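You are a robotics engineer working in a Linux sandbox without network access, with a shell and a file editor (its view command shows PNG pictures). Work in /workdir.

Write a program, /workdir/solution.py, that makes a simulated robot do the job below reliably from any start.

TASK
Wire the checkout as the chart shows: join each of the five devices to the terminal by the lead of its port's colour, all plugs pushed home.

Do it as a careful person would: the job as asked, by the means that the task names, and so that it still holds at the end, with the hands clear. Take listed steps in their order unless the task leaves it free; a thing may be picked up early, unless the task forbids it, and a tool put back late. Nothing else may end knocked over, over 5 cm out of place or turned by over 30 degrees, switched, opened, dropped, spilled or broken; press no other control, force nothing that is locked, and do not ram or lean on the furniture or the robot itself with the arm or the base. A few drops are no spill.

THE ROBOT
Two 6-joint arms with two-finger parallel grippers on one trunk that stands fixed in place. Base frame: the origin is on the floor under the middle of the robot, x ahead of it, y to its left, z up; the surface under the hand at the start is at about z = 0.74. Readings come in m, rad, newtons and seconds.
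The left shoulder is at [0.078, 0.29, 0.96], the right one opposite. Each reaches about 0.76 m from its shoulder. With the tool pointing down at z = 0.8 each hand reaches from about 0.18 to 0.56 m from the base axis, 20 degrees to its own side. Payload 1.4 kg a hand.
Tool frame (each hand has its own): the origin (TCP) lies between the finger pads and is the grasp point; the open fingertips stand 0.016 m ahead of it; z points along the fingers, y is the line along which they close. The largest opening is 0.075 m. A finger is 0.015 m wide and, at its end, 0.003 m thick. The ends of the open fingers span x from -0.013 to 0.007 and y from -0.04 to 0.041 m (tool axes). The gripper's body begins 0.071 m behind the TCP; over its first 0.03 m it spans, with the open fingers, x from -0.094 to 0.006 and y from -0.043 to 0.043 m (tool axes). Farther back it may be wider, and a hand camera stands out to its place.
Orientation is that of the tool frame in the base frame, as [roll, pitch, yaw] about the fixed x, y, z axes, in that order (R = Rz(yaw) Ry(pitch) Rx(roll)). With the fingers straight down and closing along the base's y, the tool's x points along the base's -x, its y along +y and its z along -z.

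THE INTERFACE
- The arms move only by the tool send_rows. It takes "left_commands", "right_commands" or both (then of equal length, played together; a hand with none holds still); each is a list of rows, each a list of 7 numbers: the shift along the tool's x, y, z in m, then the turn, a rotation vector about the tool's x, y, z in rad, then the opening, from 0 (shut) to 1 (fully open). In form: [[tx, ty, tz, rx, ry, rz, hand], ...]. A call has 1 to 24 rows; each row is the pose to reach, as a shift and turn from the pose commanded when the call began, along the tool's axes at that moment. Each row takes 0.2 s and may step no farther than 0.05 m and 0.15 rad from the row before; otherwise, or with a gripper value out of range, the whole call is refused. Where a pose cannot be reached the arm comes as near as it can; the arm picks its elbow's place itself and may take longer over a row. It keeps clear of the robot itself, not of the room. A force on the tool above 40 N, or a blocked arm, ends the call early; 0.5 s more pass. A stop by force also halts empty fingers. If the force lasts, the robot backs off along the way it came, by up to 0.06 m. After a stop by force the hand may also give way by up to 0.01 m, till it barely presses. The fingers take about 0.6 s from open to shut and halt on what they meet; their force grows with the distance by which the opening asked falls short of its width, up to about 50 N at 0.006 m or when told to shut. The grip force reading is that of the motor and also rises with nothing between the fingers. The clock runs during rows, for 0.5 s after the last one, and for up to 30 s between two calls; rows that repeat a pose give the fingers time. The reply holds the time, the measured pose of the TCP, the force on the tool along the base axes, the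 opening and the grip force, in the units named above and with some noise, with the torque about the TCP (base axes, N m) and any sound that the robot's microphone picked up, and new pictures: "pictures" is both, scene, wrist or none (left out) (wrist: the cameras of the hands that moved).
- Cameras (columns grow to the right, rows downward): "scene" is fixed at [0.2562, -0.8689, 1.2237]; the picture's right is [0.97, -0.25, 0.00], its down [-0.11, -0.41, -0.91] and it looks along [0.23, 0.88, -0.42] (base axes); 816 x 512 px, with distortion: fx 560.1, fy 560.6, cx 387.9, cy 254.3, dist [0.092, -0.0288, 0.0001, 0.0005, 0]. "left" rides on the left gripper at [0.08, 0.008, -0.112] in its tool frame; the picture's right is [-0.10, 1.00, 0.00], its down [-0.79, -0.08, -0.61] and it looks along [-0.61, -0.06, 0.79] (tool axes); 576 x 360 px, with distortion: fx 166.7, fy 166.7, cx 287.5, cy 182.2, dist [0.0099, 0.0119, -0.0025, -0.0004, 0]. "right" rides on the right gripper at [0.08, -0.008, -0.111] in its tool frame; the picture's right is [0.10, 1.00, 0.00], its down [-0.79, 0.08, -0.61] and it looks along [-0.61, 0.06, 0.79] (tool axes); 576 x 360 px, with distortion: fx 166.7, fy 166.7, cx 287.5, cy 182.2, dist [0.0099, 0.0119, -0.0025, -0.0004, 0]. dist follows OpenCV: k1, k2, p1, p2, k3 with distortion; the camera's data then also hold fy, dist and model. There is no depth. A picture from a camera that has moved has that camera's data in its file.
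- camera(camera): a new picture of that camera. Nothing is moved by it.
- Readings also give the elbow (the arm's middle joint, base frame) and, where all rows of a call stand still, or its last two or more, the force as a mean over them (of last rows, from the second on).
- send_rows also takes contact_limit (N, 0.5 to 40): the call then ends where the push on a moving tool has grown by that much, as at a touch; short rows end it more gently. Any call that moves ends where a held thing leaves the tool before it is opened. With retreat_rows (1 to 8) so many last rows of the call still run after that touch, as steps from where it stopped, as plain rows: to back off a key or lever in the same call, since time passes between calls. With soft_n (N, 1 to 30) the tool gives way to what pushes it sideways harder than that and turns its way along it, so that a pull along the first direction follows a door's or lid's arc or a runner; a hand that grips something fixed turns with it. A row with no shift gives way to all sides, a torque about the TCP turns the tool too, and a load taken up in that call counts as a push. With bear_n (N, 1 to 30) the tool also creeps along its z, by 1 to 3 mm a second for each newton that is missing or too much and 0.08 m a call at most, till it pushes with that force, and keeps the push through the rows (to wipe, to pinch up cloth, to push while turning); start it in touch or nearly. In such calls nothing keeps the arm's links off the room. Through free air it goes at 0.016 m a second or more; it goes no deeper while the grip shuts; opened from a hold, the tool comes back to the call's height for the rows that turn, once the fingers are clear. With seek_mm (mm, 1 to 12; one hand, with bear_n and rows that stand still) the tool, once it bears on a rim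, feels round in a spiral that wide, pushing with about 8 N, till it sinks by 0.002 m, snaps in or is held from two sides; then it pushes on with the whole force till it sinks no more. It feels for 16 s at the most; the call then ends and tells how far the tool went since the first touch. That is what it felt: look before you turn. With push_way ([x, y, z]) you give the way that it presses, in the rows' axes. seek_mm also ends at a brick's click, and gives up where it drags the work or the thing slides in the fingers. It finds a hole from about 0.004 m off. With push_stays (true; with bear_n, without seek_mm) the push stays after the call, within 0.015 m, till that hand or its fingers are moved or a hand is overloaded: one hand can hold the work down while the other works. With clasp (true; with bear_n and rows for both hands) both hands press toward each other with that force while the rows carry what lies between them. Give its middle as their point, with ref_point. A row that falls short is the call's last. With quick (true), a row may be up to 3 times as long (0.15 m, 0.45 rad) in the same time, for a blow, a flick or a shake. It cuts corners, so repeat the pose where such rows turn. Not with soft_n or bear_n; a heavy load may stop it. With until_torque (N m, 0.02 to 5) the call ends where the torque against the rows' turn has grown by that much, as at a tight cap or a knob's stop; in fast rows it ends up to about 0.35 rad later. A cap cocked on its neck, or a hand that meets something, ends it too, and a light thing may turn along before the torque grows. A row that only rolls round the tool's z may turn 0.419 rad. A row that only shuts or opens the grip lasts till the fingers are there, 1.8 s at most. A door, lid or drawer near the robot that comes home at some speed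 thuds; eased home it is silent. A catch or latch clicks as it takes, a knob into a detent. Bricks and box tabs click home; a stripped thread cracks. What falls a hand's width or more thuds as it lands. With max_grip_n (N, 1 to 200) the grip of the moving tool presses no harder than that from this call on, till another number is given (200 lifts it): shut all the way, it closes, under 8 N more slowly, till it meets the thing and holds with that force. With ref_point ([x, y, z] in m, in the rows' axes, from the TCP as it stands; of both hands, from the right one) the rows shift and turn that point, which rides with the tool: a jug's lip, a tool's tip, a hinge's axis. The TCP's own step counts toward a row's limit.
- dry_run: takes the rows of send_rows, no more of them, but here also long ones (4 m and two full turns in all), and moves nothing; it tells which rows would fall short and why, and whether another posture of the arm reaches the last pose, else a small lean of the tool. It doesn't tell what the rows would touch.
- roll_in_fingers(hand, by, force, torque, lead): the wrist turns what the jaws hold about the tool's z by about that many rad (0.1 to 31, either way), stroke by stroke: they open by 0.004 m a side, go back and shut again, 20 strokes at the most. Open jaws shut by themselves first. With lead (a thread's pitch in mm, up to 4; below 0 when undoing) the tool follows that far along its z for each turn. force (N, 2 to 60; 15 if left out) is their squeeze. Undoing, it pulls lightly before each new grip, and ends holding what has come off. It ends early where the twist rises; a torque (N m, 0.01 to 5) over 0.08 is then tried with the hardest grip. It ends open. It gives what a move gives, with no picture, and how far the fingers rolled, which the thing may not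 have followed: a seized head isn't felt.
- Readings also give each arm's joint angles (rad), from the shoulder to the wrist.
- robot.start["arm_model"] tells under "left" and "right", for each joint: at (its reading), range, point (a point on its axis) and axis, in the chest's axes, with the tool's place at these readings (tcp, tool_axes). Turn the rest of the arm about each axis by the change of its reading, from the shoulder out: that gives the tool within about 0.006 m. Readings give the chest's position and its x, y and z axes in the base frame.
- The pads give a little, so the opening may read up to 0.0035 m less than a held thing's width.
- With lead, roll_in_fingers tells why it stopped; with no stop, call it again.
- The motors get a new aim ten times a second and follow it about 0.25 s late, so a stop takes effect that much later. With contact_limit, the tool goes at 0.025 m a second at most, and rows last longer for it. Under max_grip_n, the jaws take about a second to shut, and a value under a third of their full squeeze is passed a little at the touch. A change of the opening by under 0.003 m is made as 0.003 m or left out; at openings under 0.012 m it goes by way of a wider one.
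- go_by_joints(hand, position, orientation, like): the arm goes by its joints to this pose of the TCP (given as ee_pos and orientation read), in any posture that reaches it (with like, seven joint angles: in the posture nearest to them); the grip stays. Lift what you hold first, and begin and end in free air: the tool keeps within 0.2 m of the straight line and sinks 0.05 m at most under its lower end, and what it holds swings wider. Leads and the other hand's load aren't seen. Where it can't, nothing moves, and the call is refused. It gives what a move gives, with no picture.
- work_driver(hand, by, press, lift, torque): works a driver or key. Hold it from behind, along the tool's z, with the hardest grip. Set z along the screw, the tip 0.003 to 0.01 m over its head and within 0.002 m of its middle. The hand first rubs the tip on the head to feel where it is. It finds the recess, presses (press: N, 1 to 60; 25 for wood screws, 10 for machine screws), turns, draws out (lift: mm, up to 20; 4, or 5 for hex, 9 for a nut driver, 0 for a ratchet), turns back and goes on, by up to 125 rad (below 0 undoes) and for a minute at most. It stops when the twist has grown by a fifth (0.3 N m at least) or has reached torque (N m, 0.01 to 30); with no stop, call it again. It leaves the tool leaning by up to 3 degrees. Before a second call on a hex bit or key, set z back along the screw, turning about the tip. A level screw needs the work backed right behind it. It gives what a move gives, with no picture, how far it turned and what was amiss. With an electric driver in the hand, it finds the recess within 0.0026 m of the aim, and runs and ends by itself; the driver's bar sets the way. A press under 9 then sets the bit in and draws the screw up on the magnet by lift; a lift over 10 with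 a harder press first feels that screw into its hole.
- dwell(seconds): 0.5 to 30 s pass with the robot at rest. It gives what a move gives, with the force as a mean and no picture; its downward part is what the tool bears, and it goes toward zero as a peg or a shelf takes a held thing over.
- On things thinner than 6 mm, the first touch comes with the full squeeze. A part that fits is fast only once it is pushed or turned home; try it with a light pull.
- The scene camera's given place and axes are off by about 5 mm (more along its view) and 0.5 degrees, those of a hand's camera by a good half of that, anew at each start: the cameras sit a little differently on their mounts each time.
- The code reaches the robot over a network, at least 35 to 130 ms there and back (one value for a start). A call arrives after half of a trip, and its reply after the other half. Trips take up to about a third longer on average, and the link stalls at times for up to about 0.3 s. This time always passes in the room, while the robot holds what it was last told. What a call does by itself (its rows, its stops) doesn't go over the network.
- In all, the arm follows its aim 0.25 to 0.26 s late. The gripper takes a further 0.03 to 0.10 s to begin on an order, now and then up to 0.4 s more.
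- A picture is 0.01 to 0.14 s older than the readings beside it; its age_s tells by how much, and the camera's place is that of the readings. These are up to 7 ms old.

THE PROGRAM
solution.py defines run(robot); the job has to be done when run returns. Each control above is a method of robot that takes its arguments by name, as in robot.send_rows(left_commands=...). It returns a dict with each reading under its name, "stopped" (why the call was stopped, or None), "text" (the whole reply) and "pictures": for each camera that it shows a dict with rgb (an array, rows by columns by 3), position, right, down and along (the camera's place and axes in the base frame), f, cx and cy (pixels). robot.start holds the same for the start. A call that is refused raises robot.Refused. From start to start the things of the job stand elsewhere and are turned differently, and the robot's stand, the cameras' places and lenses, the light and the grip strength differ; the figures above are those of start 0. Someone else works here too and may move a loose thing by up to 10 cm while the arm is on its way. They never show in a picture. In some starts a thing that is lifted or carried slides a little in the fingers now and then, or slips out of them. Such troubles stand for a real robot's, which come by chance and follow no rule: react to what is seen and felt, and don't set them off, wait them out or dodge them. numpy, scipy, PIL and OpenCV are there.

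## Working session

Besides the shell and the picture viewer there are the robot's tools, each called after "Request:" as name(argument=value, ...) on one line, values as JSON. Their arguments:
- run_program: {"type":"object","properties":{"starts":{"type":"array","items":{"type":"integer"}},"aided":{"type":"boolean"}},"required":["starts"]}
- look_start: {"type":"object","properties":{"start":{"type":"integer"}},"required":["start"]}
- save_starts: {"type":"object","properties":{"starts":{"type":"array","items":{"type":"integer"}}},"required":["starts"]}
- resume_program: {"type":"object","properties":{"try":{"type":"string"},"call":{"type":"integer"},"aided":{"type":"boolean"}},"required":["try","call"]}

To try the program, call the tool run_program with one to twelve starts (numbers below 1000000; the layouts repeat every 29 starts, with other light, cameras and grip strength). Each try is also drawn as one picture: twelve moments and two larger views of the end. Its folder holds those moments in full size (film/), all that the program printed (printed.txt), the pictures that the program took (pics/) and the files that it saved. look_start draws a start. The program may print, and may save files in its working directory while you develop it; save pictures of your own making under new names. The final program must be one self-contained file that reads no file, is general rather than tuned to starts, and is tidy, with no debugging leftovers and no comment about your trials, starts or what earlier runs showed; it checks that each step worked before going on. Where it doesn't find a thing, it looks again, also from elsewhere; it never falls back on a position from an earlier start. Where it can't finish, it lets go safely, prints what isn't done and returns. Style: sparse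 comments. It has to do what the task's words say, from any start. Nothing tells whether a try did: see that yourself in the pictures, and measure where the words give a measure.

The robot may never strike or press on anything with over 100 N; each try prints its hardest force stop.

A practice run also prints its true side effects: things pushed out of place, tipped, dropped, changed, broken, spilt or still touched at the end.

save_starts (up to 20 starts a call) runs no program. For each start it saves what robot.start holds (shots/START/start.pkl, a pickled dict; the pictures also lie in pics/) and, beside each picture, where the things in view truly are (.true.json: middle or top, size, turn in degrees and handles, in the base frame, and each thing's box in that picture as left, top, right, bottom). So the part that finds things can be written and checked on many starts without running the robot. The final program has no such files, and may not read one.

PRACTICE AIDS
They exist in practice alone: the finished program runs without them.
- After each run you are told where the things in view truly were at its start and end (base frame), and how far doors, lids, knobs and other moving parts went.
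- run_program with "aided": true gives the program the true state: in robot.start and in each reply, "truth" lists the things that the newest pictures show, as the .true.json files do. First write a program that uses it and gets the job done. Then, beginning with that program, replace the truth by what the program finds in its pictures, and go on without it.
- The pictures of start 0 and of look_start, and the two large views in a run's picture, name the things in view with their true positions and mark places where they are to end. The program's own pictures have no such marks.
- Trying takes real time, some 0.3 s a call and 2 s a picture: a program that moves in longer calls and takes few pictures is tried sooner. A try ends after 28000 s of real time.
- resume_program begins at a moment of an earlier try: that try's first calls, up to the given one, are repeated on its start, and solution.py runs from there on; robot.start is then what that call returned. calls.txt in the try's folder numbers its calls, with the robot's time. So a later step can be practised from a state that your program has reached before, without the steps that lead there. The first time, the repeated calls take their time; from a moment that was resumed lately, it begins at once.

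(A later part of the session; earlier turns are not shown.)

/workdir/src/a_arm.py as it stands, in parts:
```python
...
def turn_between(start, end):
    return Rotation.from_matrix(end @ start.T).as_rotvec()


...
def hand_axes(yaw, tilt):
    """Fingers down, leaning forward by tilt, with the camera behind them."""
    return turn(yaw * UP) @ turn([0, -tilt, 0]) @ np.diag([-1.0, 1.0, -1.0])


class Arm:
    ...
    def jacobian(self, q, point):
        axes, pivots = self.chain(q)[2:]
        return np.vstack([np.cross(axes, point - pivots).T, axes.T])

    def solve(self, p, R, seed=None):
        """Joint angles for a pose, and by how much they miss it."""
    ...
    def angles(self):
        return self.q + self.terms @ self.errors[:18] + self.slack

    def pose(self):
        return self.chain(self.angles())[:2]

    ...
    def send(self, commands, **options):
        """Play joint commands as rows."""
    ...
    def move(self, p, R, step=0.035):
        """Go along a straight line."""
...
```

```bash
cd /workdir; cat > dev/x3.py <<'E'
import time
def run(robot):
    np.set_printoptions(precision=2,suppress=True,linewidth=200)
    rng=np.random.default_rng(1)
    F0=np.array([4,11,11,10,7,8])*1e-3
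    res={}
    for name,ys in (('left',(0.22,0.04)),('right',(-0.06,-0.28))):
        a=Arm(robot,name); a.grip=0
        R=hand_axes(0,0.6); off=R.T@np.array([0.036,0,-0.010])
        def tip():
            p,B=a.pose(); return p+B@off,B
        edge={1:F0.copy(),-1:-F0.copy()}
        def delta(goal,soft):
            q=a.angles(); t,B=tip(); J=a.jacobian(q,t); W=np.r_[[1.0]*3,[soft]*3]
            A=J*W[:,None]; return np.linalg.solve(A.T@A+np.diag([1e-4,1e-4,1e-4,1e-3,1e-3,1e-3])*(soft<0.1),A.T@(W*np.r_[goal-t,turn_between(B,R)]))
        def integ(goal,gain=0.75,soft=1.0,rows=1):
            dq=gain*delta(goal,soft); c=a.command; a.send([c+dq*(i+1)/rows for i in range(rows)])
        def comp(goal,soft=1.0,rows=1,alpha=0.5):
            dq=delta(goal,soft); s=np.sign(dq)*(np.abs(dq)>0.0007)
            c0=a.command; c=np.where(s>0,a.q+dq+edge[1],np.where(s<0,a.q+dq+edge[-1],c0))
            a.send([c-dq*(s!=0)*(1-(i+1)/rows) for i in range(rows)])
            for d in (1,-1): edge[d]+=alpha*(s==d)*(a.command-a.q-edge[d])
        modes={'int2':(0.0025,lambda g:integ(g)),'int2soft':(0.0025,lambda g:integ(g,soft=0.03)),'comp2':(0.0025,lambda g:comp(g)),'comp2soft':(0.0025,lambda g:comp(g,0.03)),
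               'int4':(0.0045,lambda g:integ(g,0.9)),'comp4':(0.0045,lambda g:comp(g)),'comp4r3':(0.0045,lambda g:comp(g,rows=3)),'comp4soft':(0.0045,lambda g:comp(g,0.03))}
        for y in ys:
            for rep in range(2):
                for m,(step,f) in modes.items():
                    G=np.array([0.50,y,0.90])+rng.normal(0,0.002,3)
                    a.move(G+[-0.03,0,0.026]-R@off,R); a.move(G+[-0.028,0,0.001]-R@off,R,0.015)
                    tr=[]
                    for i in range(22):
                        o=tip()[0]-G; tr.append(o*1000)
                        if o[0]>0.003: break
                        f(G+[o[0]+(0.005 if o[0]<-0.012 else step),0,0])
                    tr=np.array(tr); near=tr[tr[:,0]>-1.5]
                    res.setdefault(m,[]).append(near[:,1:])
                    print(name,y,m,len(tr),' '.join('(%.1f %.1f %.1f)'%tuple(o) for o in tr[-5:]),np.degrees(turn_between(R,tip()[1])))
        print(edge[1]*1000,edge[-1]*1000)
        a.move(np.array([0.33,0.36*a.side,0.97]),hand_axes(0,0.35))
    for m,x in res.items():
        x=np.vstack(x); print(m,'mean',x.mean(0),'rms',np.sqrt((x**2).mean(0)))
E
cat src/a_arm.py src/b_view.py dev/x3.py > solution.py
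```

```text
(no output)
```

Request:
run_program(starts=[0,4], aided=true)

```text
start 0: the program ran to its end; ended at 659 s after 776 calls; force stops 0; side effects: none; picture: runs/020_start0/film.png
truly, at the start (base frame, m): blue lead middle [0.376, 0.122, 0.743]; blue plug middle [0.398, 0.183, 0.748], turned -76.0 degrees; blue plug middle [0.425, 0.079, 0.748], turned -75.0 degrees; red lead middle [0.451, -0.019, 0.743]; red plug middle [0.487, 0.035, 0.748], turned -91.0 degrees; red plug middle [0.486, -0.073, 0.748], turned -91.0 degrees; green lead middle [0.443, 0.257, 0.743]; green plug middle [0.478, 0.31, 0.748], turned -90.0 degrees; green plug middle [0.477, 0.202, 0.748], turned -90.0 degrees; yellow lead middle [0.455, -0.379, 0.743]; yellow plug middle [0.469, -0.317, 0.748], turned -70.0 degrees; yellow plug middle [0.506, -0.418, 0.748], turned -70.0 degrees; white lead middle [0.396, -0.177, 0.743]; white plug middle [0.443, -0.132, 0.748], turned -102.0 degrees; white plug middle [0.421, -0.238, 0.748], turned -102.0 degrees
truly, at the end (base frame, m): blue lead middle [0.376, 0.122, 0.743]; blue plug middle [0.398, 0.183, 0.748], turned -76.0 degrees; blue plug middle [0.425, 0.079, 0.748], turned -75.0 degrees; red lead middle [0.451, -0.019, 0.743]; red plug middle [0.487, 0.035, 0.748], turned -91.0 degrees; red plug middle [0.486, -0.073, 0.748], turned -91.0 degrees; green lead middle [0.443, 0.257, 0.743]; green plug middle [0.478, 0.31, 0.748], turned -90.0 degrees; green plug middle [0.477, 0.202, 0.748], turned -90.0 degrees; yellow lead middle [0.455, -0.379, 0.743]; yellow plug middle [0.469, -0.317, 0.748], turned -70.0 degrees; yellow plug middle [0.506, -0.418, 0.748], turned -70.0 degrees; white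 lead middle [0.396, -0.177, 0.743]; white plug middle [0.443, -0.132, 0.748], turned -102.0 degrees; white plug middle [0.421, -0.238, 0.748], turned -102.0 degrees; orange t-shirt middle [0.461, -0.558, 0.766], its own corners (two of the hem, then the upper outer ends) [[0.468, -0.54, 0.741], [0.41, -0.574, 0.741], [0.374, -0.596, 0.745], [0.534, -0.492, 0.741]], the middle of its top edge [0.346, -0.558, 0.741], 24% lying open
6 -0.1) (0.3 -0.2 -0.6) (5.6 -1.2 0.3) [-0.26  0.26 -0.27]
right -0.06 comp4soft 9 (-11.5 1.2 0.4) (-8.1 -1.2 -1.2) (-3.5 0.5 0.5) (0.9 -0.1 0.3) (6.1 -0.7 1.0) [ 0.15 -0.71 -0.37]
right -0.28 int2 16 (-2.6 0.1 0.8) (-2.4 -0.1 -0.2) (-2.6 -0.1 -2.0) (2.7 0.4 1.5) (5.0 0.5 0.8) [-0.05 -0.18 -0.05]
right -0.28 int2soft 16 (-2.0 1.1 0.4) (-0.3 -0.0 -0.0) (1.9 0.7 0.7) (3.0 0.2 -1.3) (6.5 0.1 1.6) [ 0.04 -0.75 -0.27]
right -0.28 comp2 11 (-4.6 0.9 0.4) (-1.7 -0.4 1.0) (1.3 -0.8 -0.4) (2.6 0.8 -1.0) (5.7 -0.4 0.6) [ 0.   -0.06 -0.07]
right -0.28 comp2soft 11 (-3.0 0.0 -0.1) (-1.5 0.1 -0.5) (0.5 0.4 -0.4) (3.0 0.3 0.0) (4.5 0.6 0.2) [-0.05 -0.24  0.07]
right -0.28 int4 10 (-13.0 0.4 1.0) (-7.6 -0.3 1.0) (-4.4 0.2 -1.2) (0.1 0.5 0.4) (4.0 0.4 0.1) [-0.05  0.1  -0.04]
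right -0.28 comp4 9 (-13.5 -0.8 -0.1) (-8.2 -0.1 -0.2) (-2.1 -0.1 0.5) (2.5 0.0 -0.0) (6.6 1.3 0.6) [ 0.19 -0.06  0.18]
right -0.28 comp4r3 8 (-12.6 -0.0 3.3) (-7.9 1.6 -0.5) (-6.0 0.3 -1.8) (-1.1 0.5 0.4) (3.5 1.0 -1.5) [-0.06  0.1   0.07]
right -0.28 comp4soft 9 (-10.4 -1.4 0.7) (-6.8 0.6 -0.7) (-3.5 -0.6 -0.9) (1.8 0.0 1.1) (6.7 -0.1 0.2) [ 0.04 -0.46 -0.27]
right -0.28 int2 15 (-1.8 0.3 0.8) (-1.8 -0.1 -1.4) (-0.1 0.0 -0.7) (1.1 0.1 0.1) (3.5 0.4 0.5) [-0.04 -0.07  0.08]
right -0.28 int2soft 14 (-4.6 0.0 -0.8) (-1.9 0.8 0.2) (0.3 0.1 0.8) (2.1 -0.1 0.1) (4.8 -0.2 0.0) [ 0.04 -0.7  -0.27]
right -0.28 comp2 11 (-7.3 0.2 -1.6) (-4.0 0.3 1.3) (-2.7 -0.1 0.0) (0.7 0.1 1.1) (4.0 0.5 0.3) [ 0.05  0.04 -0.04]
right -0.28 comp2soft 11 (-6.9 -0.0 0.6) (-3.9 0.2 0.4) (-2.6 0.2 -0.9) (0.7 0.2 0.5) (3.2 0.3 0.7) [-0.05 -0.36 -0.1 ]
right -0.28 int4 10 (-11.1 0.1 0.3) (-7.1 0.1 1.1) (-3.2 0.3 0.5) (0.4 0.4 -0.2) (3.3 -0.2 -1.6) [-0.1   0.22  0.15]
right -0.28 comp4 9 (-14.3 0.2 -0.2) (-9.1 -0.8 -1.0) (-4.3 0.4 0.2) (0.6 -0.3 -0.1) (4.9 0.4 -0.1) [-0.01 -0.05 -0.08]
right -0.28 comp4r3 8 (-12.9 0.2 -1.0) (-7.9 -0.2 0.2) (-2.2 0.2 0.4) (1.1 -0.2 0.8) (6.8 0.5 0.7) [-0.1  -0.06 -0.02]
right -0.28 comp4soft 9 (-12.3 -0.1 0.8) (-7.7 0.2 0.6) (-2.3 -0.3 0.7) (1.4 0.2 -0.5) (6.2 -0.3 -0.3) [ 0.   -0.29 -0.01]
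[-0.59 12.72 11.    9.87  5.33  2.06] [ -0.98 -11.   -15.2   -1.63  -0.29  -4.69]
int2 mean [0.11 0.17] rms [0.54 0.7 ]
int2soft mean [-0.09  0.18] rms [0.44 0.73]
comp2 mean [-0.05  0.36] rms [0.8  0.81]
comp2soft mean [-0.23  0.34] rms [0.62 0.63]
int4 mean [-0.19 -0.04] rms [0.82 0.77]
comp4 mean [0.18 0.16] rms [0.72 0.57]
comp4r3 mean [0.1  0.19] rms [0.53 0.69]
comp4soft mean [-0.03  0.14] rms [0.48 0.65]

start 4: the program ran to its end; ended at 670 s after 768 calls; force stops 0; side effects: none; picture: runs/020_start4/film.png
truly, at the start (base frame, m): blue lead middle [0.424, 0.132, 0.743]; blue plug middle [0.461, 0.185, 0.748], turned -91.0 degrees; blue plug middle [0.46, 0.077, 0.748], turned -90.0 degrees; red lead middle [0.455, -0.031, 0.743]; red plug middle [0.49, 0.023, 0.748], turned -90.0 degrees; red plug middle [0.49, -0.085, 0.748], turned -90.0 degrees; green lead middle [0.322, 0.167, 0.743]; green plug middle [0.361, 0.217, 0.748], turned -95.0 degrees; green plug middle [0.352, 0.11, 0.748], turned -95.0 degrees; yellow lead middle [0.41, -0.339, 0.743]; yellow plug middle [0.447, -0.287, 0.748], turned -94.0 degrees; yellow plug middle [0.441, -0.395, 0.748], turned -93.0 degrees; white lead middle [0.428, -0.189, 0.743]; white plug middle [0.449, -0.128, 0.748], turned -74.0 degrees; white plug middle [0.478, -0.231, 0.748], turned -74.0 degrees
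truly, at the end (base frame, m): blue lead middle [0.424, 0.132, 0.743]; blue plug middle [0.461, 0.185, 0.748], turned -91.0 degrees; blue plug middle [0.46, 0.077, 0.748], turned -90.0 degrees; red lead middle [0.455, -0.031, 0.743]; red plug middle [0.49, 0.023, 0.748], turned -90.0 degrees; red plug middle [0.49, -0.085, 0.748], turned -90.0 degrees; green lead middle [0.322, 0.167, 0.743]; green plug middle [0.361, 0.217, 0.748], turned -95.0 degrees; green plug middle [0.352, 0.11, 0.748], turned -95.0 degrees; yellow lead middle [0.41, -0.339, 0.743]; yellow plug middle [0.447, -0.287, 0.748], turned -94.0 degrees; yellow plug middle [0.441, -0.395, 0.748], turned -93.0 degrees; white lead middle [0.428, -0.189, 0.743]; white plug middle [0.449, -0.128, 0.748], turned -74.0 degrees; white plug middle [0.478, -0.231, 0.748], turned -74.0 degrees; orange t-shirt middle [0.461, -0.558, 0.766], its own corners (two of the hem, then the upper outer ends) [[0.469, -0.54, 0.741], [0.41, -0.574, 0.741], [0.374, -0.596, 0.745], [0.534, -0.492, 0.741]], the middle of its top edge [0.346, -0.558, 0.741], 24% lying open
.3 0.7) (6.6 1.7 1.5) [ 0.49  0.09 -0.04]
right -0.06 comp4soft 9 (-10.8 -0.8 -0.7) (-6.6 0.6 1.0) (-2.3 0.6 -0.6) (2.4 1.7 0.6) (6.4 0.6 -0.5) [ 0.29 -0.65 -0.27]
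right -0.28 int2 15 (-2.6 0.0 -0.6) (0.2 0.6 0.2) (1.6 0.0 -1.3) (1.7 0.6 -1.4) (5.0 0.4 0.7) [ 0.15 -0.06  0.09]
right -0.28 int2soft 16 (-4.6 0.3 -0.3) (-1.9 0.4 -0.4) (0.5 0.5 0.1) (1.7 -1.1 -0.7) (5.2 -0.7 1.3) [-0.1  -0.7  -0.26]
right -0.28 comp2 10 (-5.6 -0.1 1.7) (-3.8 -0.5 -0.5) (-1.2 -0.3 -0.7) (1.3 -0.1 -0.4) (3.3 0.2 0.6) [ 0.05 -0.18  0.09]
right -0.28 comp2soft 11 (-5.0 0.2 -0.6) (-3.3 1.1 -0.7) (-0.7 -0.5 -0.6) (2.5 1.3 -0.3) (5.8 -0.1 -0.7) [ 0.05 -0.3  -0.04]
right -0.28 int4 10 (-13.1 1.0 0.9) (-8.1 0.4 0.8) (-3.8 0.6 -0.1) (0.6 0.1 -0.8) (3.2 0.4 -0.1) [-0.01  0.04  0.1 ]
right -0.28 comp4 9 (-14.1 0.0 0.4) (-9.1 1.0 -0.3) (-4.1 -0.0 0.0) (-0.5 0.3 -1.5) (4.0 0.7 0.5) [ 0.14 -0.01  0.14]
right -0.28 comp4r3 8 (-16.0 0.3 -1.1) (-11.8 -0.4 -0.4) (-7.4 0.7 -0.1) (-1.9 -0.4 0.6) (3.5 -0.9 0.6) [-0.1  -0.18 -0.09]
right -0.28 comp4soft 9 (-10.4 -0.8 0.9) (-6.2 1.3 0.3) (-2.3 -0.5 -1.0) (0.9 0.3 -0.9) (3.9 0.1 -0.3) [-0.05 -0.06  0.08]
right -0.28 int2 15 (-4.4 -0.6 0.3) (-1.3 -0.6 0.5) (-0.3 -0.4 -0.1) (1.8 -0.2 -0.2) (4.8 -0.1 -0.1) [ 0.05  0.05 -0.04]
right -0.28 int2soft 15 (-4.3 0.3 0.5) (-2.9 0.5 -0.2) (-0.5 1.2 -0.9) (0.9 -0.2 -0.9) (4.6 0.9 2.6) [-0.1  -0.87  0.15]
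right -0.28 comp2 13 (-4.0 -0.3 -1.0) (-0.8 0.7 -0.2) (-0.6 0.1 -1.6) (2.5 0.1 0.4) (5.4 0.1 -0.4) [-0.1  -0.07 -0.07]
right -0.28 comp2soft 10 (-8.3 -0.4 -0.3) (-7.4 -0.2 -0.9) (-4.3 0.1 0.3) (-0.1 0.0 1.1) (3.5 0.8 -0.2) [ 0.05 -0.48 -0.04]
right -0.28 int4 10 (-14.9 0.7 0.2) (-9.5 0.4 0.7) (-5.2 -0.2 -1.0) (-1.5 0.4 0.2) (3.1 -0.3 0.3) [-0.01 -0.07 -0.08]
right -0.28 comp4 9 (-14.8 0.5 -2.1) (-10.1 0.7 0.6) (-5.9 -1.5 -0.3) (-0.9 1.3 0.3) (3.5 -0.1 -0.1) [ 0.05 -0.06  0.02]
right -0.28 comp4r3 8 (-13.3 0.5 -0.3) (-6.8 0.0 0.6) (-2.5 0.2 0.3) (2.6 -0.6 0.2) (6.8 0.2 -0.1) [ 0.05  0.05 -0.04]
right -0.28 comp4soft 9 (-11.0 0.4 -0.9) (-8.0 0.6 -1.4) (-4.3 0.2 -0.1) (1.1 0.3 -0.0) (6.0 -0.1 0.1) [ 0.05 -0.47 -0.15]
[1.49 9.33 5.47 6.05 4.45 4.71] [ -3.83 -11.16 -11.07  -9.34  -0.9   -6.21]
int2 mean [-0.04 -0.21] rms [0.65 0.97]
int2soft mean [0.12 0.11] rms [0.77 0.83]
comp2 mean [0.3  0.07] rms [0.76 0.78]
comp2soft mean [-0.04  0.01] rms [0.62 0.76]
int4 mean [ 0.22 -0.2 ] rms [0.7  0.82]
comp4 mean [0.27 0.03] rms [0.67 0.76]
comp4r3 mean [0.   0.21] rms [0.72 0.66]
comp4soft mean [-0.1  -0.38] rms [0.77 0.96]
```

```bash
cd /workdir; ls; ls src dev; wc -l src/*; cat src/a_arm.py
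```

```text
__pycache__
dev
pics
runs
shots
solution.py
src
src_old
start0
tmp
dev:
ba0.py
ba1.py
base.py
e1.py
e2.py
f1.py
h1.py
h2.py
m.py
mk.sh
off.py
plot.py
reach.py
sheet.py
t1.py
t2.py
t3.py
t4.py
t5.py
u1.py
u2.py
u3.py
u4.py
u5.py
v1.py
v2.py
vis0.py
w1.py
x1.py
x2.py
x3.py

src:
a_arm.py
b_view.py
c_plug.py
d_job.py
e_plan.py
z_dev.py
  228 src/a_arm.py
  325 src/b_view.py
  163 src/c_plug.py
  327 src/d_job.py
  175 src/e_plan.py
   52 src/z_dev.py
 1270 total
"""Wire the checkout: plug each lead into the two ports of its colour.

The port plates serve as landmarks. Every wrist picture refines the place of the
row of ports and the errors of the arms, so that plug and port are measured in one frame.
"""
import cv2
import numpy as np
from scipy import ndimage, special
from scipy.spatial.transform import Rotation

UP = np.array([0.0, 0.0, 1.0])
TABLE = 0.74
PORT_Z = TABLE + 0.034
COLOURS = ("red", "blue", "green", "yellow", "white")
PLATE = (0.014, 0.012)
HOLE = {"red": (0.003, 0.003), "blue": (0.0062, 0.0046), "green": (0.0065, 0.0027),
        "yellow": (0.0065, 0.0027), "white": (0.0021, 0.0021)}
LABEL = 0.018
COUNTER_RGB = np.array([107.0, 130.0, 120.0])
GOOD_PLATE = (0.84, 0.68)

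# Half sizes of a plug's body, and the length of the metal in front of it.
BODY = np.array([0.0148, 0.0088, 0.0078])
ROUNDING = 0.002
PIN = {"red": 0.010, "blue": 0.014, "green": 0.010, "yellow": 0.010, "white": 0.015}
FULL_TINT = {"red": 0.5, "blue": 0.25, "green": 0.16, "yellow": 0.35, "white": 0.2}
# How far a plug may differ from where it is expected: shifts and turns in its own axes.
LYING = np.array([0.01, 0.01, 1e-5, 1e-3, 1e-3, 0.2])
GRIPPED = np.array([0.001, 0.004, 0.0005, 0.01, 0.02, 0.01])
CARRIED = np.array([0.0005, 0.001, 0.001, 0.01, 0.03, 0.005])
ASKEW = np.array([0.004, 0.003, 0.003, 0.02, 0.2, 0.02])
SEATED = np.array([0.004, 0.001, 0.0005, 0.01, 0.01, 0.02])
CELL = 0.004

TILT = 0.6
OPEN = 0.032
FINGER = [(-0.011, 0.019, 0.016), (0.005, 0.019, 0.016), (-0.04, 0.025, -0.03), (-0.094, 0.043, -0.071)]
DEVICE_TOP = TABLE + 0.085
CARRY_Z = PORT_Z + 0.026
# Under a push the wrist gives, so the tip is lower than it reads, in m per N.
FLEX = 0.00006
# Offsets from a port's middle, along the row and up, for one try after another.
AIMS = 0.0013 * np.array([(0, 0), (0, -1), (0, 1), (1, 0), (-1, 0), (0, -2), (0, 2)])

JOINTS = [0, 1, 3, 4, 5, 6]
TRUNK_EDGE = np.array([0.16, 0.84])
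STIFFNESS = np.array([80.0, 80.0, 80.0, 10.0, 10.0, 10.0])
# Expected errors of an arm: joint offsets, sag, play, and the camera's turn and shift on its mount.
ARM_MEAN = np.r_[np.zeros(7), 0.001, np.zeros(16)]
ARM_SPREAD = np.r_[[0.02] * 3, [0.05] * 3, 1e-4, 0.0005, 0.0005, 0.004, 0.01, 0.01,
                   [0.003] * 6, [0.004] * 3, [0.003] * 3]
SLACK = np.array([0.001, 0.001, 0.0015, 0.002, 0.003, 0.003])


class Trouble(Exception):
    """A step did not work."""


def turn(vector):
    return cv2.Rodrigues(np.asarray(vector, float))[0]


def turn_between(start, end):
    return Rotation.from_matrix(end @ start.T).as_rotvec()


def heading(yaw):
    return np.array([np.cos(yaw), np.sin(yaw), 0.0])


def wrap(angle):
    return (angle + np.pi) % (2 * np.pi) - np.pi


def hand_axes(yaw, tilt):
    """Fingers down, leaning forward by tilt, with the camera behind them."""
    return turn(yaw * UP) @ turn([0, -tilt, 0]) @ np.diag([-1.0, 1.0, -1.0])


class Arm:
    def __init__(self, robot, name):
        self.robot, self.name = robot, name
        start = robot.start
        model = start["arm_model"][name]
        self.side = 1 if name == "left" else -1
        self.chest = np.array(start["chest position"])
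        self.rest, self.limits, self.axes, self.pivots = (
            np.array(model[key], float)[JOINTS] for key in ("at", "range", "axis", "point"))
        self.axes /= np.linalg.norm(self.axes, axis=1, keepdims=True)
        self.tcp = np.array(model["tcp"])
        self.tool = Rotation.from_matrix(np.array(model["tool_axes"]).T).as_matrix()
        self.shoulder = self.chest + self.pivots[0]
        self.errors = ARM_MEAN.copy()
        self.slack, self.push = np.zeros(6), np.zeros(6)
        self.q, self.play = self.rest.copy(), np.zeros(6)
        self.read(start)
        self.command = self.q.copy()
        self.grip = min(1.0, self.opening / 0.075)
        p, R = self.chain(self.q)[:2]
        picture = start["pictures"][name]
        axes = np.array([picture[key] for key in ("right", "down", "along")]).T
        self.mount = R.T @ (picture["position"] - p), Rotation.from_matrix(R.T @ axes).as_matrix()

    def chain(self, q):
        """The tool's place and axes, and the joints' axes and pivots."""
        R, t = np.eye(3), self.chest
        axes, pivots = np.empty((6, 3)), np.empty((6, 3))
        for j in range(6):
            axes[j], pivots[j] = R @ self.axes[j], R @ self.pivots[j] + t
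            R = R @ turn(self.axes[j] * (q[j] - self.rest[j]))
            t = pivots[j] - R @ self.pivots[j]
        return R @ self.tcp + t, R @ self.tool, axes, pivots

    def jacobian(self, q, point):
        axes, pivots = self.chain(q)[2:]
        return np.vstack([np.cross(axes, point - pivots).T, axes.T])

    def solve(self, p, R, seed=None):
        """Joint angles for a pose, and by how much they miss it."""
        if seed is None:
            swing = -np.arctan2(*(p - 0.2 * R[:, 2] - self.shoulder)[1::-1])
            seed = [swing, 0.6, 1.8, 0.2, 1.57, wrap(swing + np.arctan2(-R[0, 1], R[1, 1]))]
        q = np.array(seed, float)
        for _ in range(40):
            at, now, axes, pivots = self.chain(q)
            miss = np.r_[p - at, turn_between(now, R)]
            if np.abs(miss).max() < 1e-6:
                break
            J = np.vstack([np.cross(axes, at - pivots).T, axes.T])
            step = np.linalg.solve(J.T @ J + 1e-5 * np.eye(6), J.T @ miss)
            q = np.clip(q + step / max(1.0, np.abs(step).max() / 0.3), *self.limits.T)
        return q, np.linalg.norm(miss)

    def ease(self, p, R):
        """How far a pose is from the joints' limits, full stretch and the trunk; below 0 if out of reach."""
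        q, miss = self.solve(p, R)
        q = q - self.errors[:6]
        p, R = self.chain(q)[:2]
        over_trunk = np.linalg.norm(np.maximum((p + R @ self.mount[0])[::2] - TRUNK_EDGE, 0))
        return min((q - self.limits[:, 0]).min() - 0.06, (self.limits[:, 1] - q).min() - 0.06,
                   (q[2] - 0.32) / 2, 20 * (over_trunk - 0.033)) - 10 * miss

    def read(self, reply):
        name = self.name
        R = Rotation.from_euler("xyz", reply[name + "_orientation"]).as_matrix()
        q = self.solve(np.array(reply[name + "_ee_pos"]), R, np.array(reply[name + "_joint angles"])[JOINTS])[0]
        self.play = np.clip(self.play - (q - self.q) / 0.003, -1, 1)
        self.q = q
        self.opening = reply[name + "_opening"]
        self.force = np.array(reply[name + "_force"])
        p, R, axes, pivots = self.chain(q)
        links = [(pivots[1] + pivots[2]) / 2, (pivots[2] + pivots[3]) / 2, pivots[4], p - 0.11 * R[:, 2]]
        weight = sum(np.sum(np.cross(centre - pivots, -load * UP) * axes, 1) * (np.arange(6) <= last)
                     for centre, load, last in zip(links, (14, 10, 8, 9), (1, 2, 3, 5)))
        self.terms = np.hstack([np.eye(6), np.diag(weight), np.diag(self.play)])

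    def angles(self):
        return self.q + self.terms @ self.errors[:18] + self.slack

    def pose(self):
        return self.chain(self.angles())[:2]

    def camera(self, angles):
        p, R = self.chain(angles)[:2]
        axes = R @ self.mount[1] @ turn(self.errors[18:21])
        return p + R @ self.mount[0] + axes @ self.errors[21:], axes

    def send(self, commands, **options):
        """Play joint commands as rows."""
        p, R = self.chain(self.command)[:2]
        rows = []
        for q in commands:
            to, axes = self.chain(q)[:2]
            rows.append([float(x) for x in (*R.T @ (to - p), *R.T @ turn_between(R, axes), self.grip)])
        reply = self.robot.send_rows(**{self.name + "_commands": rows}, **options)
        self.read(reply)
        self.command = np.array(commands[-1])
        if reply["stopped"]:
            self.command, self.push = self.q.copy(), np.zeros(6)
        return reply

    def move(self, p, R, step=0.035):
        """Go along a straight line."""
        q = self.angles()
        lag = np.clip(self.command - self.q, -0.03, 0.03) + self.q - q
        start, axes = self.pose()
        swing = turn_between(axes, R)
        count = int(max(np.linalg.norm(p - start) / step, np.linalg.norm(swing) / (3 * step))) + 1
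        commands = []
        for share in np.arange(1, count + 1) / count:
            q = self.solve(start + share * (p - start), turn(share * swing) @ axes, q)[0]
            commands.append(q + lag)
        self.play_out(commands)

    def play_out(self, commands):
        rows, last = [], self.command
        for q in commands:
            (a, A), (b, B) = self.chain(last)[:2], self.chain(q)[:2]
            parts = int(max(np.linalg.norm(b - a) / 0.042, np.linalg.norm(turn_between(A, B)) / 0.125)) + 1
            rows += [last + (q - last) * (i + 1) / parts for i in range(parts)]
            last = q
        for i in range(0, len(rows), 24):
            reply = self.send(rows[i:i + 24])
            if reply["stopped"]:
                raise Trouble(f"the {self.name} arm was stopped: {reply['stopped']}")
        if np.linalg.norm(self.chain(self.command)[0] - self.chain(self.q)[0]) > 0.035:
            self.command = self.q.copy()
            raise Trouble(f"the {self.name} arm fell short")

    def shift(self, p, R, gain=1.0):
        """One small correction toward a pose."""
        q = self.angles()
        self.play_out([self.command + gain * (self.solve(p, R, q)[0] - q)])

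    def settle(self, p, R, within):
        for _ in range(6):
            if np.linalg.norm(self.pose()[0] - p) < within:
                return
            self.shift(p, R, 0.9)

    def set_grip(self, width):
        self.grip = width / 0.075
        self.send([self.command] * 3)

    def picture(self):
        return View(self, self.send([self.command], pictures="wrist")["pictures"][self.name])
```

```bash
cd /workdir; cat src/b_view.py
```

```text
def tint(rgb, colour):
    """How strongly white-balanced pixels show a colour; about 0 on the table and on dark things."""
    r, g, b = rgb[..., 0], rgb[..., 1], rgb[..., 2]
    if colour == "red":
        return np.minimum(r - 1.1 * g, r - 2.4 * g + 1.3 * b)
    if colour == "green":
        return g - 1.12 * np.maximum(1.1 * r, b)
    if colour == "blue":
        return b - 1.1 * np.maximum(r, g)
    if colour == "yellow":
        return np.minimum(np.minimum(r, g) - 1.3 * b, 4 * (g - 0.63 * r))
    return np.minimum(3 * (r - 0.83 * g), 3 * np.minimum(g, b) - 2 * r)


def colour_of(patch):
    rgb = patch.mean((0, 1))
    strength = [tint(rgb, colour) / (rgb.max() + 10) for colour in COLOURS[:4]]
    return COLOURS[int(np.argmax(strength))] if max(strength) > 0.12 else "white"


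def peak(score):
    """Row, column and value of a map's inner maximum, to a fraction of a cell."""
    i, j = np.unravel_index(score.argmax(), score.shape)
    if not (0 < i < score.shape[0] - 1 and 0 < j < score.shape[1] - 1):
        return 0, 0, 0
    di, dj = (0.5 * (a - c) / (a - 2 * b + c - 1e-12) for a, b, c in (score[i - 1:i + 2, j], score[i, j - 1:j + 2]))
    return i + di, j + dj, score[i, j]


class View:
    """A wrist picture, with the arm's state at that time and the landmarks measured in it."""

    def __init__(self, arm, picture):
        self.arm, self.q, self.terms, self.opening = arm, arm.q, arm.terms, arm.opening
        self.focal = np.array([picture["f"], picture.get("fy", picture["f"])])
        self.centre = np.array([picture["cx"], picture["cy"]])
        self.dist = np.array(picture.get("dist", np.zeros(5)), float)
        self.rgb = np.asarray(picture["rgb"], np.float32)
        self.slack = np.zeros(6)
        self.loose = 1.0
        self.marks = []
        self.place()

    def place(self):
        angles = self.q + self.terms @ self.arm.errors[:18] + self.slack
        self.tcp, self.tool, self.axes, self.pivots = self.arm.chain(angles)
        self.eye, self.R = self.arm.camera(angles)

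    def project(self, points):
        x = (points - self.eye) @ self.R
        a, b = (np.clip(x[..., i] / np.maximum(x[..., 2], 1e-3), -4, 4) for i in (0, 1))
        k1, k2, p1, p2, k3 = self.dist
        r2 = a * a + b * b
        near = np.minimum(r2, 4.5)
        gain = 1 + near * (k1 + near * (k2 + near * k3))
        return self.centre + self.focal * np.stack([a * gain + 2 * p1 * a * b + p2 * (r2 + 2 * a * a),
                                                    b * gain + p1 * (r2 + 2 * b * b) + 2 * p2 * a * b], -1)

    def rays(self, pixels):
        flat = ((np.reshape(pixels, (-1, 1, 2)) - self.centre) / self.focal).astype(float)
        flat = cv2.undistortPoints(flat, np.eye(3), self.dist)[:, 0]
        return np.c_[flat, np.ones(len(flat))] @ self.R.T

    def on_level(self, pixels, z):
        rays = self.rays(pixels)
        return self.eye + rays * ((z - self.eye[2]) / np.minimum(rays[:, 2:], -1e-3))

    def sees(self, points):
        """Whether points are in the picture and clear of the gripper."""
        pixels = self.project(points)
        inside = np.all((pixels > 2) & (pixels < np.array(self.rgb.shape[1::-1]) - 3), -1)
        across, below = np.moveaxis(pixels - self.project(self.tcp + 0.016 * self.tool[:, 2]), -1, 0)
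        across = across + 0.1 * self.arm.side * below
        hidden = (below > -8) & (np.abs(across) < 8 + 600 * self.opening + np.minimum(0.75 * below, 75))
        return inside & ~hidden

    def sample(self, points, image=None):
        pixels = self.project(points).astype(np.float32)
        return cv2.remap(self.rgb if image is None else image, pixels[..., 0], pixels[..., 1],
                         cv2.INTER_LINEAR, borderMode=cv2.BORDER_REPLICATE)

    def upright(self, middle, along, width, height, cell=0.0005):
        """Points of an upright patch, given its half sizes."""
        y, z = (np.arange(-round(half / cell), round(half / cell) + 1) * cell for half in (width, height))
        return middle + y[None, :, None] * along + z[:, None, None] * UP

    def grain(self, point, along):
        """The size of a pixel on an upright face at a point, sideways and upward."""
        here, *others = self.project(point + 0.001 * np.array([0 * UP, along, UP]))
        return 0.001 * np.linalg.norm(np.linalg.pinv((others - here).T), axis=1)

    def patches(self):
        """Coloured patches of a plate's size with a dull middle, as (colour, pixel, point at the ports' height)."""
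        found = []
        for colour in COLOURS[:4]:
            strength = tint(self.rgb, colour)
            mask = ndimage.gaussian_filter(strength / (self.rgb.max(2) + 15), 0.7) > 0.11
            for outline in cv2.findContours(mask.astype(np.uint8), cv2.RETR_EXTERNAL, cv2.CHAIN_APPROX_NONE)[0]:
                m = cv2.moments(outline)
                if m["m00"] < 20 or m["m00"] < 0.82 * cv2.contourArea(cv2.convexHull(outline)):
                    continue
                pixel = np.array([m["m10"], m["m01"]]) / m["m00"]
                point = self.on_level(pixel, PORT_Z)[0]
                area = 4 * np.prod(PLATE / self.grain(point, self.tool[:, 1]))
                x, y, w, h = cv2.boundingRect(outline)
                middle = cv2.getRectSubPix(strength, (1, 1), tuple(pixel))[0, 0]
                dull = middle < 0.8 * np.percentile(strength[y:y + h, x:x + w], 90)
                if dull and 0.25 < m["m00"] / area < 1.8 and np.linalg.norm(point - self.eye) < 0.7:
                    found.append((colour, pixel, point))
        return found

    def plate(self, middle, along, colour, reach):
        """Fit a blurred plate with its hole near a point. Gives its middle and the share of the patch explained."""
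        points = self.upright(middle, along, 0.017 + reach, 0.014 + reach)
        patch = self.sample(points)
        if colour != "white":
            patch = patch - 0.8 * patch.mean(2, keepdims=True)
        y, z = np.meshgrid(np.arange(-34, 35) * 0.0005, np.arange(-28, 29) * 0.0005)
        blur = 1.27 * self.grain(middle, along)

        def box(half):
            return np.prod([special.erf((x + h) / s) - special.erf((x - h) / s)
                            for x, h, s in zip((y, z), half, blur)], 0) / 4

        basis, mix = np.linalg.qr(np.stack([np.ones_like(y), box(PLATE), box(HOLE[colour])], -1).reshape(-1, 3))
        basis = basis.T.reshape(3, *y.shape).astype(np.float32)
        parts = np.array([[cv2.matchTemplate(channel, shape, cv2.TM_CCORR) for channel in cv2.split(patch)]
                          for shape in basis])
        total = cv2.matchTemplate((patch ** 2).sum(2), np.ones(y.shape, np.float32), cv2.TM_CCORR)
        i, j, score = peak((parts[1:] ** 2).sum((0, 1)) / (total - (parts[0] ** 2).sum(0) + 1e4))
        _, plate, hole = np.linalg.solve(mix, parts[:, :, int(i + 0.5), int(j + 0.5)])
        if plate @ hole > 0 or colour == "white" and plate.sum() < 0:
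            score = 0
        return middle + (j * 0.0005 - reach) * along + (i * 0.0005 - reach) * UP, score

    def label(self, middle, along, reach=0.0):
        return self.sample(self.upright(middle, along, 0.016 + reach, 0.008 + reach)).mean(2)


class Port:
    def __init__(self, colour):
        self.colour = colour
        self.label, self.label_grain = None, np.inf
        self.seen, self.filled = 0, False


class Row:
    """The ports. Their line and places are fitted together with the errors of both arms."""

    def __init__(self, arms):
        self.arms, self.ports, self.views = arms, [], []
        self.yaw, self.distance, self.places = 0.0, 0.5, np.zeros(0)

    @property
    def inward(self):
        return heading(self.yaw)

    @property
    def along(self):
        return heading(self.yaw + np.pi / 2)

    def point(self, place, depth, z):
        return place * self.along + (self.distance - depth) * self.inward + z * UP

    def spot(self, point):
        """A point's place along the row and its depth in front of the ports."""
        return np.stack([point @ self.along, self.distance - point @ self.inward], -1)

    def place(self, port):
        return self.places[self.ports.index(port)]

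    def middle(self, port):
        return self.point(self.place(port), 0, PORT_Z)

    def of_colour(self, colour):
        return sorted((port for port in self.ports if port.colour == colour), key=self.place)

    def free(self, colour):
        return [port for port in self.of_colour(colour) if not port.filled]

    def seat(self, port):
        """The plug as it sits in a port when it is home."""
        return Plug(port.colour, self.middle(port) - BODY[0] * self.inward, turn(self.yaw * UP))

    def begin(self, view):
        """Start the row from the longest line of coloured patches in a view."""
        patches = view.patches()
        points = np.array([patch[2] for patch in patches])
        lines = [np.abs((points - a) @ np.cross(b - a, UP)) < 0.005 * np.linalg.norm(b - a)
                 for a in points for b in points if np.linalg.norm(b - a) > 0.06]
        best = np.flatnonzero(max(lines, key=np.sum, default=[]))
        if len(best) < 4:
            return False
        normal = np.linalg.svd(points[best, :2] - points[best, :2].mean(0))[2][1]
        self.yaw = np.arctan2(*(normal * np.sign(normal @ (points[best[0]] - view.eye)[:2]))[::-1])
        self.distance = np.mean(points[best] @ self.inward)
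        self.ports, self.places = [Port(patches[i][0]) for i in best], points[best] @ self.along
        self.views, view.marks = [view], [(port, 0.0, patches[i][1], 1.0) for port, i in zip(self.ports, best)]
        return True

    def discover(self, view):
        """Add the plates on the row's line that are not known yet."""
        for place in view.eye @ self.along + np.arange(-0.3, 0.3, 0.01):
            point = self.point(place, 0, PORT_Z)
            patch = view.upright(0 * UP, self.along, 0.008, 0.008, 0.004)
            if (np.any(np.abs(self.places - place) < 0.026) or not view.sees(point + 1.8 * patch).all()
                    or view.grain(point, self.along).max() > 0.0028):
                continue
            colour = colour_of(view.sample(point + patch))
            middle, score = view.plate(point, self.along, colour, 0.007)
            if (score > GOOD_PLATE[colour == "white"] and abs(middle[2] - PORT_Z) < 0.004
                    and colour == colour_of(view.sample(middle + patch))):
                self.ports.append(Port(colour))
                self.places = np.r_[self.places, middle @ self.along]
                view.marks.append((self.ports[-1], 0.0, view.project(middle), 0.5))

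    def prune(self):
        """Keep the two best attested ports of each colour. Tells whether all ten are there."""
        keep = [port for colour in COLOURS for port in sorted(self.of_colour(colour), key=lambda p: -p.seen)[:2]
                if port.seen > 1]
        self.places, self.ports = np.array([self.place(port) for port in keep]), keep
        for view in self.views:
            view.marks = [mark for mark in view.marks if mark[0] in keep and mark[3] < 1]
        return len(keep) == 2 * len(COLOURS)

    def match_roughly(self, view):
        """Pair patches with ports by the shift in the picture on which most of them agree."""
        pairs = [(port, pixel, pixel - view.project(self.middle(port)))
                 for colour, pixel, _ in view.patches() for port in self.of_colour(colour)]
        pairs = [pair for pair in pairs if np.linalg.norm(pair[2]) < 50]
        groups = [[other for other in pairs if np.linalg.norm(other[2] - pair[2])
                   < 3 + 0.2 * np.linalg.norm(other[1] - pair[1])] for pair in pairs]
        best = max(groups, key=lambda g: len({p[0] for p in g}) - 0.02 * np.linalg.norm(g[0][2]), default=[])
        view.marks = [(port, 0.0, pixel, 1.0) for port, pixel, _ in best] if len(best) >= 3 else []

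    def measure(self, view, reach):
        """Measure the free plates and the labels above all plates."""
        marks = []
        corners = np.array([y * self.along + z * UP for y in (-0.016, 0.016) for z in (-0.009, 0.009)])
        for port in self.ports:
            middle = self.middle(port)
            grain = view.grain(middle, self.along).max()
            if grain > 0.0036:
                continue
            above, clear = middle + LABEL * UP, view.sees(middle + LABEL * UP + corners).all()
            if port.label is not None and clear and grain < 0.0028:
                z, y, score = peak(cv2.matchTemplate(view.label(above, self.along, reach), port.label,
                                                     cv2.TM_CCOEFF_NORMED))
                if score > 0.8:
                    found = above + (y * 0.0005 - reach) * self.along + (z * 0.0005 - reach) * UP
                    marks.append((port, LABEL, view.project(found), 0.3))
            if not port.filled and view.sees(middle + corners).all():
                found, score = view.plate(middle, self.along, port.colour, reach)
                if score > GOOD_PLATE[port.colour == "white"]:
                    port.seen += 1
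                    marks.append((port, 0.0, view.project(found), 0.25 if score > 0.9 else 0.4))
                    if clear and grain < 0.9 * port.label_grain and np.linalg.norm(found - middle) < 0.001:
                        port.label, port.label_grain = view.label(found + LABEL * UP, self.along), grain
        view.marks = marks + [old for old in view.marks if old[3] >= 1 and all(old[0] is not new[0] for new in marks)]

    def register(self, view, rough=False):
        """Take a view into the fit. Tells whether it showed enough landmarks."""
        self.views.append(view)
        if rough:
            self.match_roughly(view)
            self.adjust(8)
        for reach in (0.007, 0.003):
            self.measure(view, reach)
            self.adjust(3 if rough else 1)
        view.arm.slack = view.slack
        counter = self.point(view.eye @ self.along + np.linspace(-0.25, 0.25, 40)[:, None, None],
                             np.linspace(0.01, 0.2, 20)[:, None], TABLE)
        if view.sees(counter).sum() > 100:
            colour = np.median(view.sample(counter)[view.sees(counter)], 0)
            view.rgb *= (COUNTER_RGB / colour).astype(np.float32)
        return len({mark[0] for mark in view.marks}) >= 3

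    def adjust(self, rounds=2):
        """Robust Gauss-Newton steps; each view has some slack of its own in the joints."""
        for _ in range(rounds):
            values = np.r_[self.arms[0].errors, self.arms[1].errors, self.yaw, self.distance, self.places]
            prior = np.r_[ARM_SPREAD, ARM_SPREAD, np.ones(len(values) - 48)] ** -2
            H = np.diag(prior)
            g = prior * np.r_[np.tile(ARM_MEAN, 2) - values[:48], np.zeros(len(values) - 48)]
            slacks = []
            for view in self.views:
                if not view.marks:
                    continue
                J, S, miss = self.linearise(view, len(values))
                own = (SLACK * view.loose) ** -2
                inverse = np.linalg.inv(S.T @ S + np.diag(own))
                free, coupled = inverse @ (S.T @ miss - own * view.slack), inverse @ S.T @ J
                H += J.T @ (J - S @ coupled)
                g += J.T @ (miss - S @ free)
                slacks.append((view, free, coupled))
            step = np.linalg.solve(H, g)
            values += step
            self.arms[0].errors, self.arms[1].errors = values[:24], values[24:48]
            self.yaw, self.distance, self.places = values[48], values[49], values[50:]
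            for view, free, coupled in slacks:
                view.slack = view.slack + free - coupled @ step
            for view in self.views:
                view.place()

    def linearise(self, view, size):
        """A view's weighted misses and their slopes by the shared values and by its slack."""
        ports, height, pixels, spread = map(np.array, zip(*view.marks))
        index = np.array([self.ports.index(port) for port in ports])
        points = self.point(self.places[index, None], 0, PORT_Z + height[:, None])
        at = view.project(points)
        slope = (view.project(points[:, None] + 1e-5 * np.eye(3)) - at[:, None]).transpose(0, 2, 1) / 1e-5
        weight = 1 / np.hypot(spread, 0.4 * np.linalg.norm(pixels - at, axis=1))
        moves = np.zeros((len(index), size, 3))
        joints = -np.cross(view.axes, points[:, None] - view.pivots)
        first = 24 * self.arms.index(view.arm)
        moves[:, first:first + 18] = view.terms.T @ joints
        moves[:, first + 18:first + 21] = -np.cross(view.R.T, (points - view.eye)[:, None])
        moves[:, first + 21:first + 24] = -view.R.T
        moves[:, 48], moves[:, 49] = np.cross(UP, points), self.inward
        moves[np.arange(len(index)), 50 + index] = self.along
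        slope = slope * weight[:, None, None]
        return ((slope @ moves.transpose(0, 2, 1)).reshape(-1, size),
                (slope @ joints.transpose(0, 2, 1)).reshape(-1, 6), ((pixels - at) * weight[:, None]).ravel())
```

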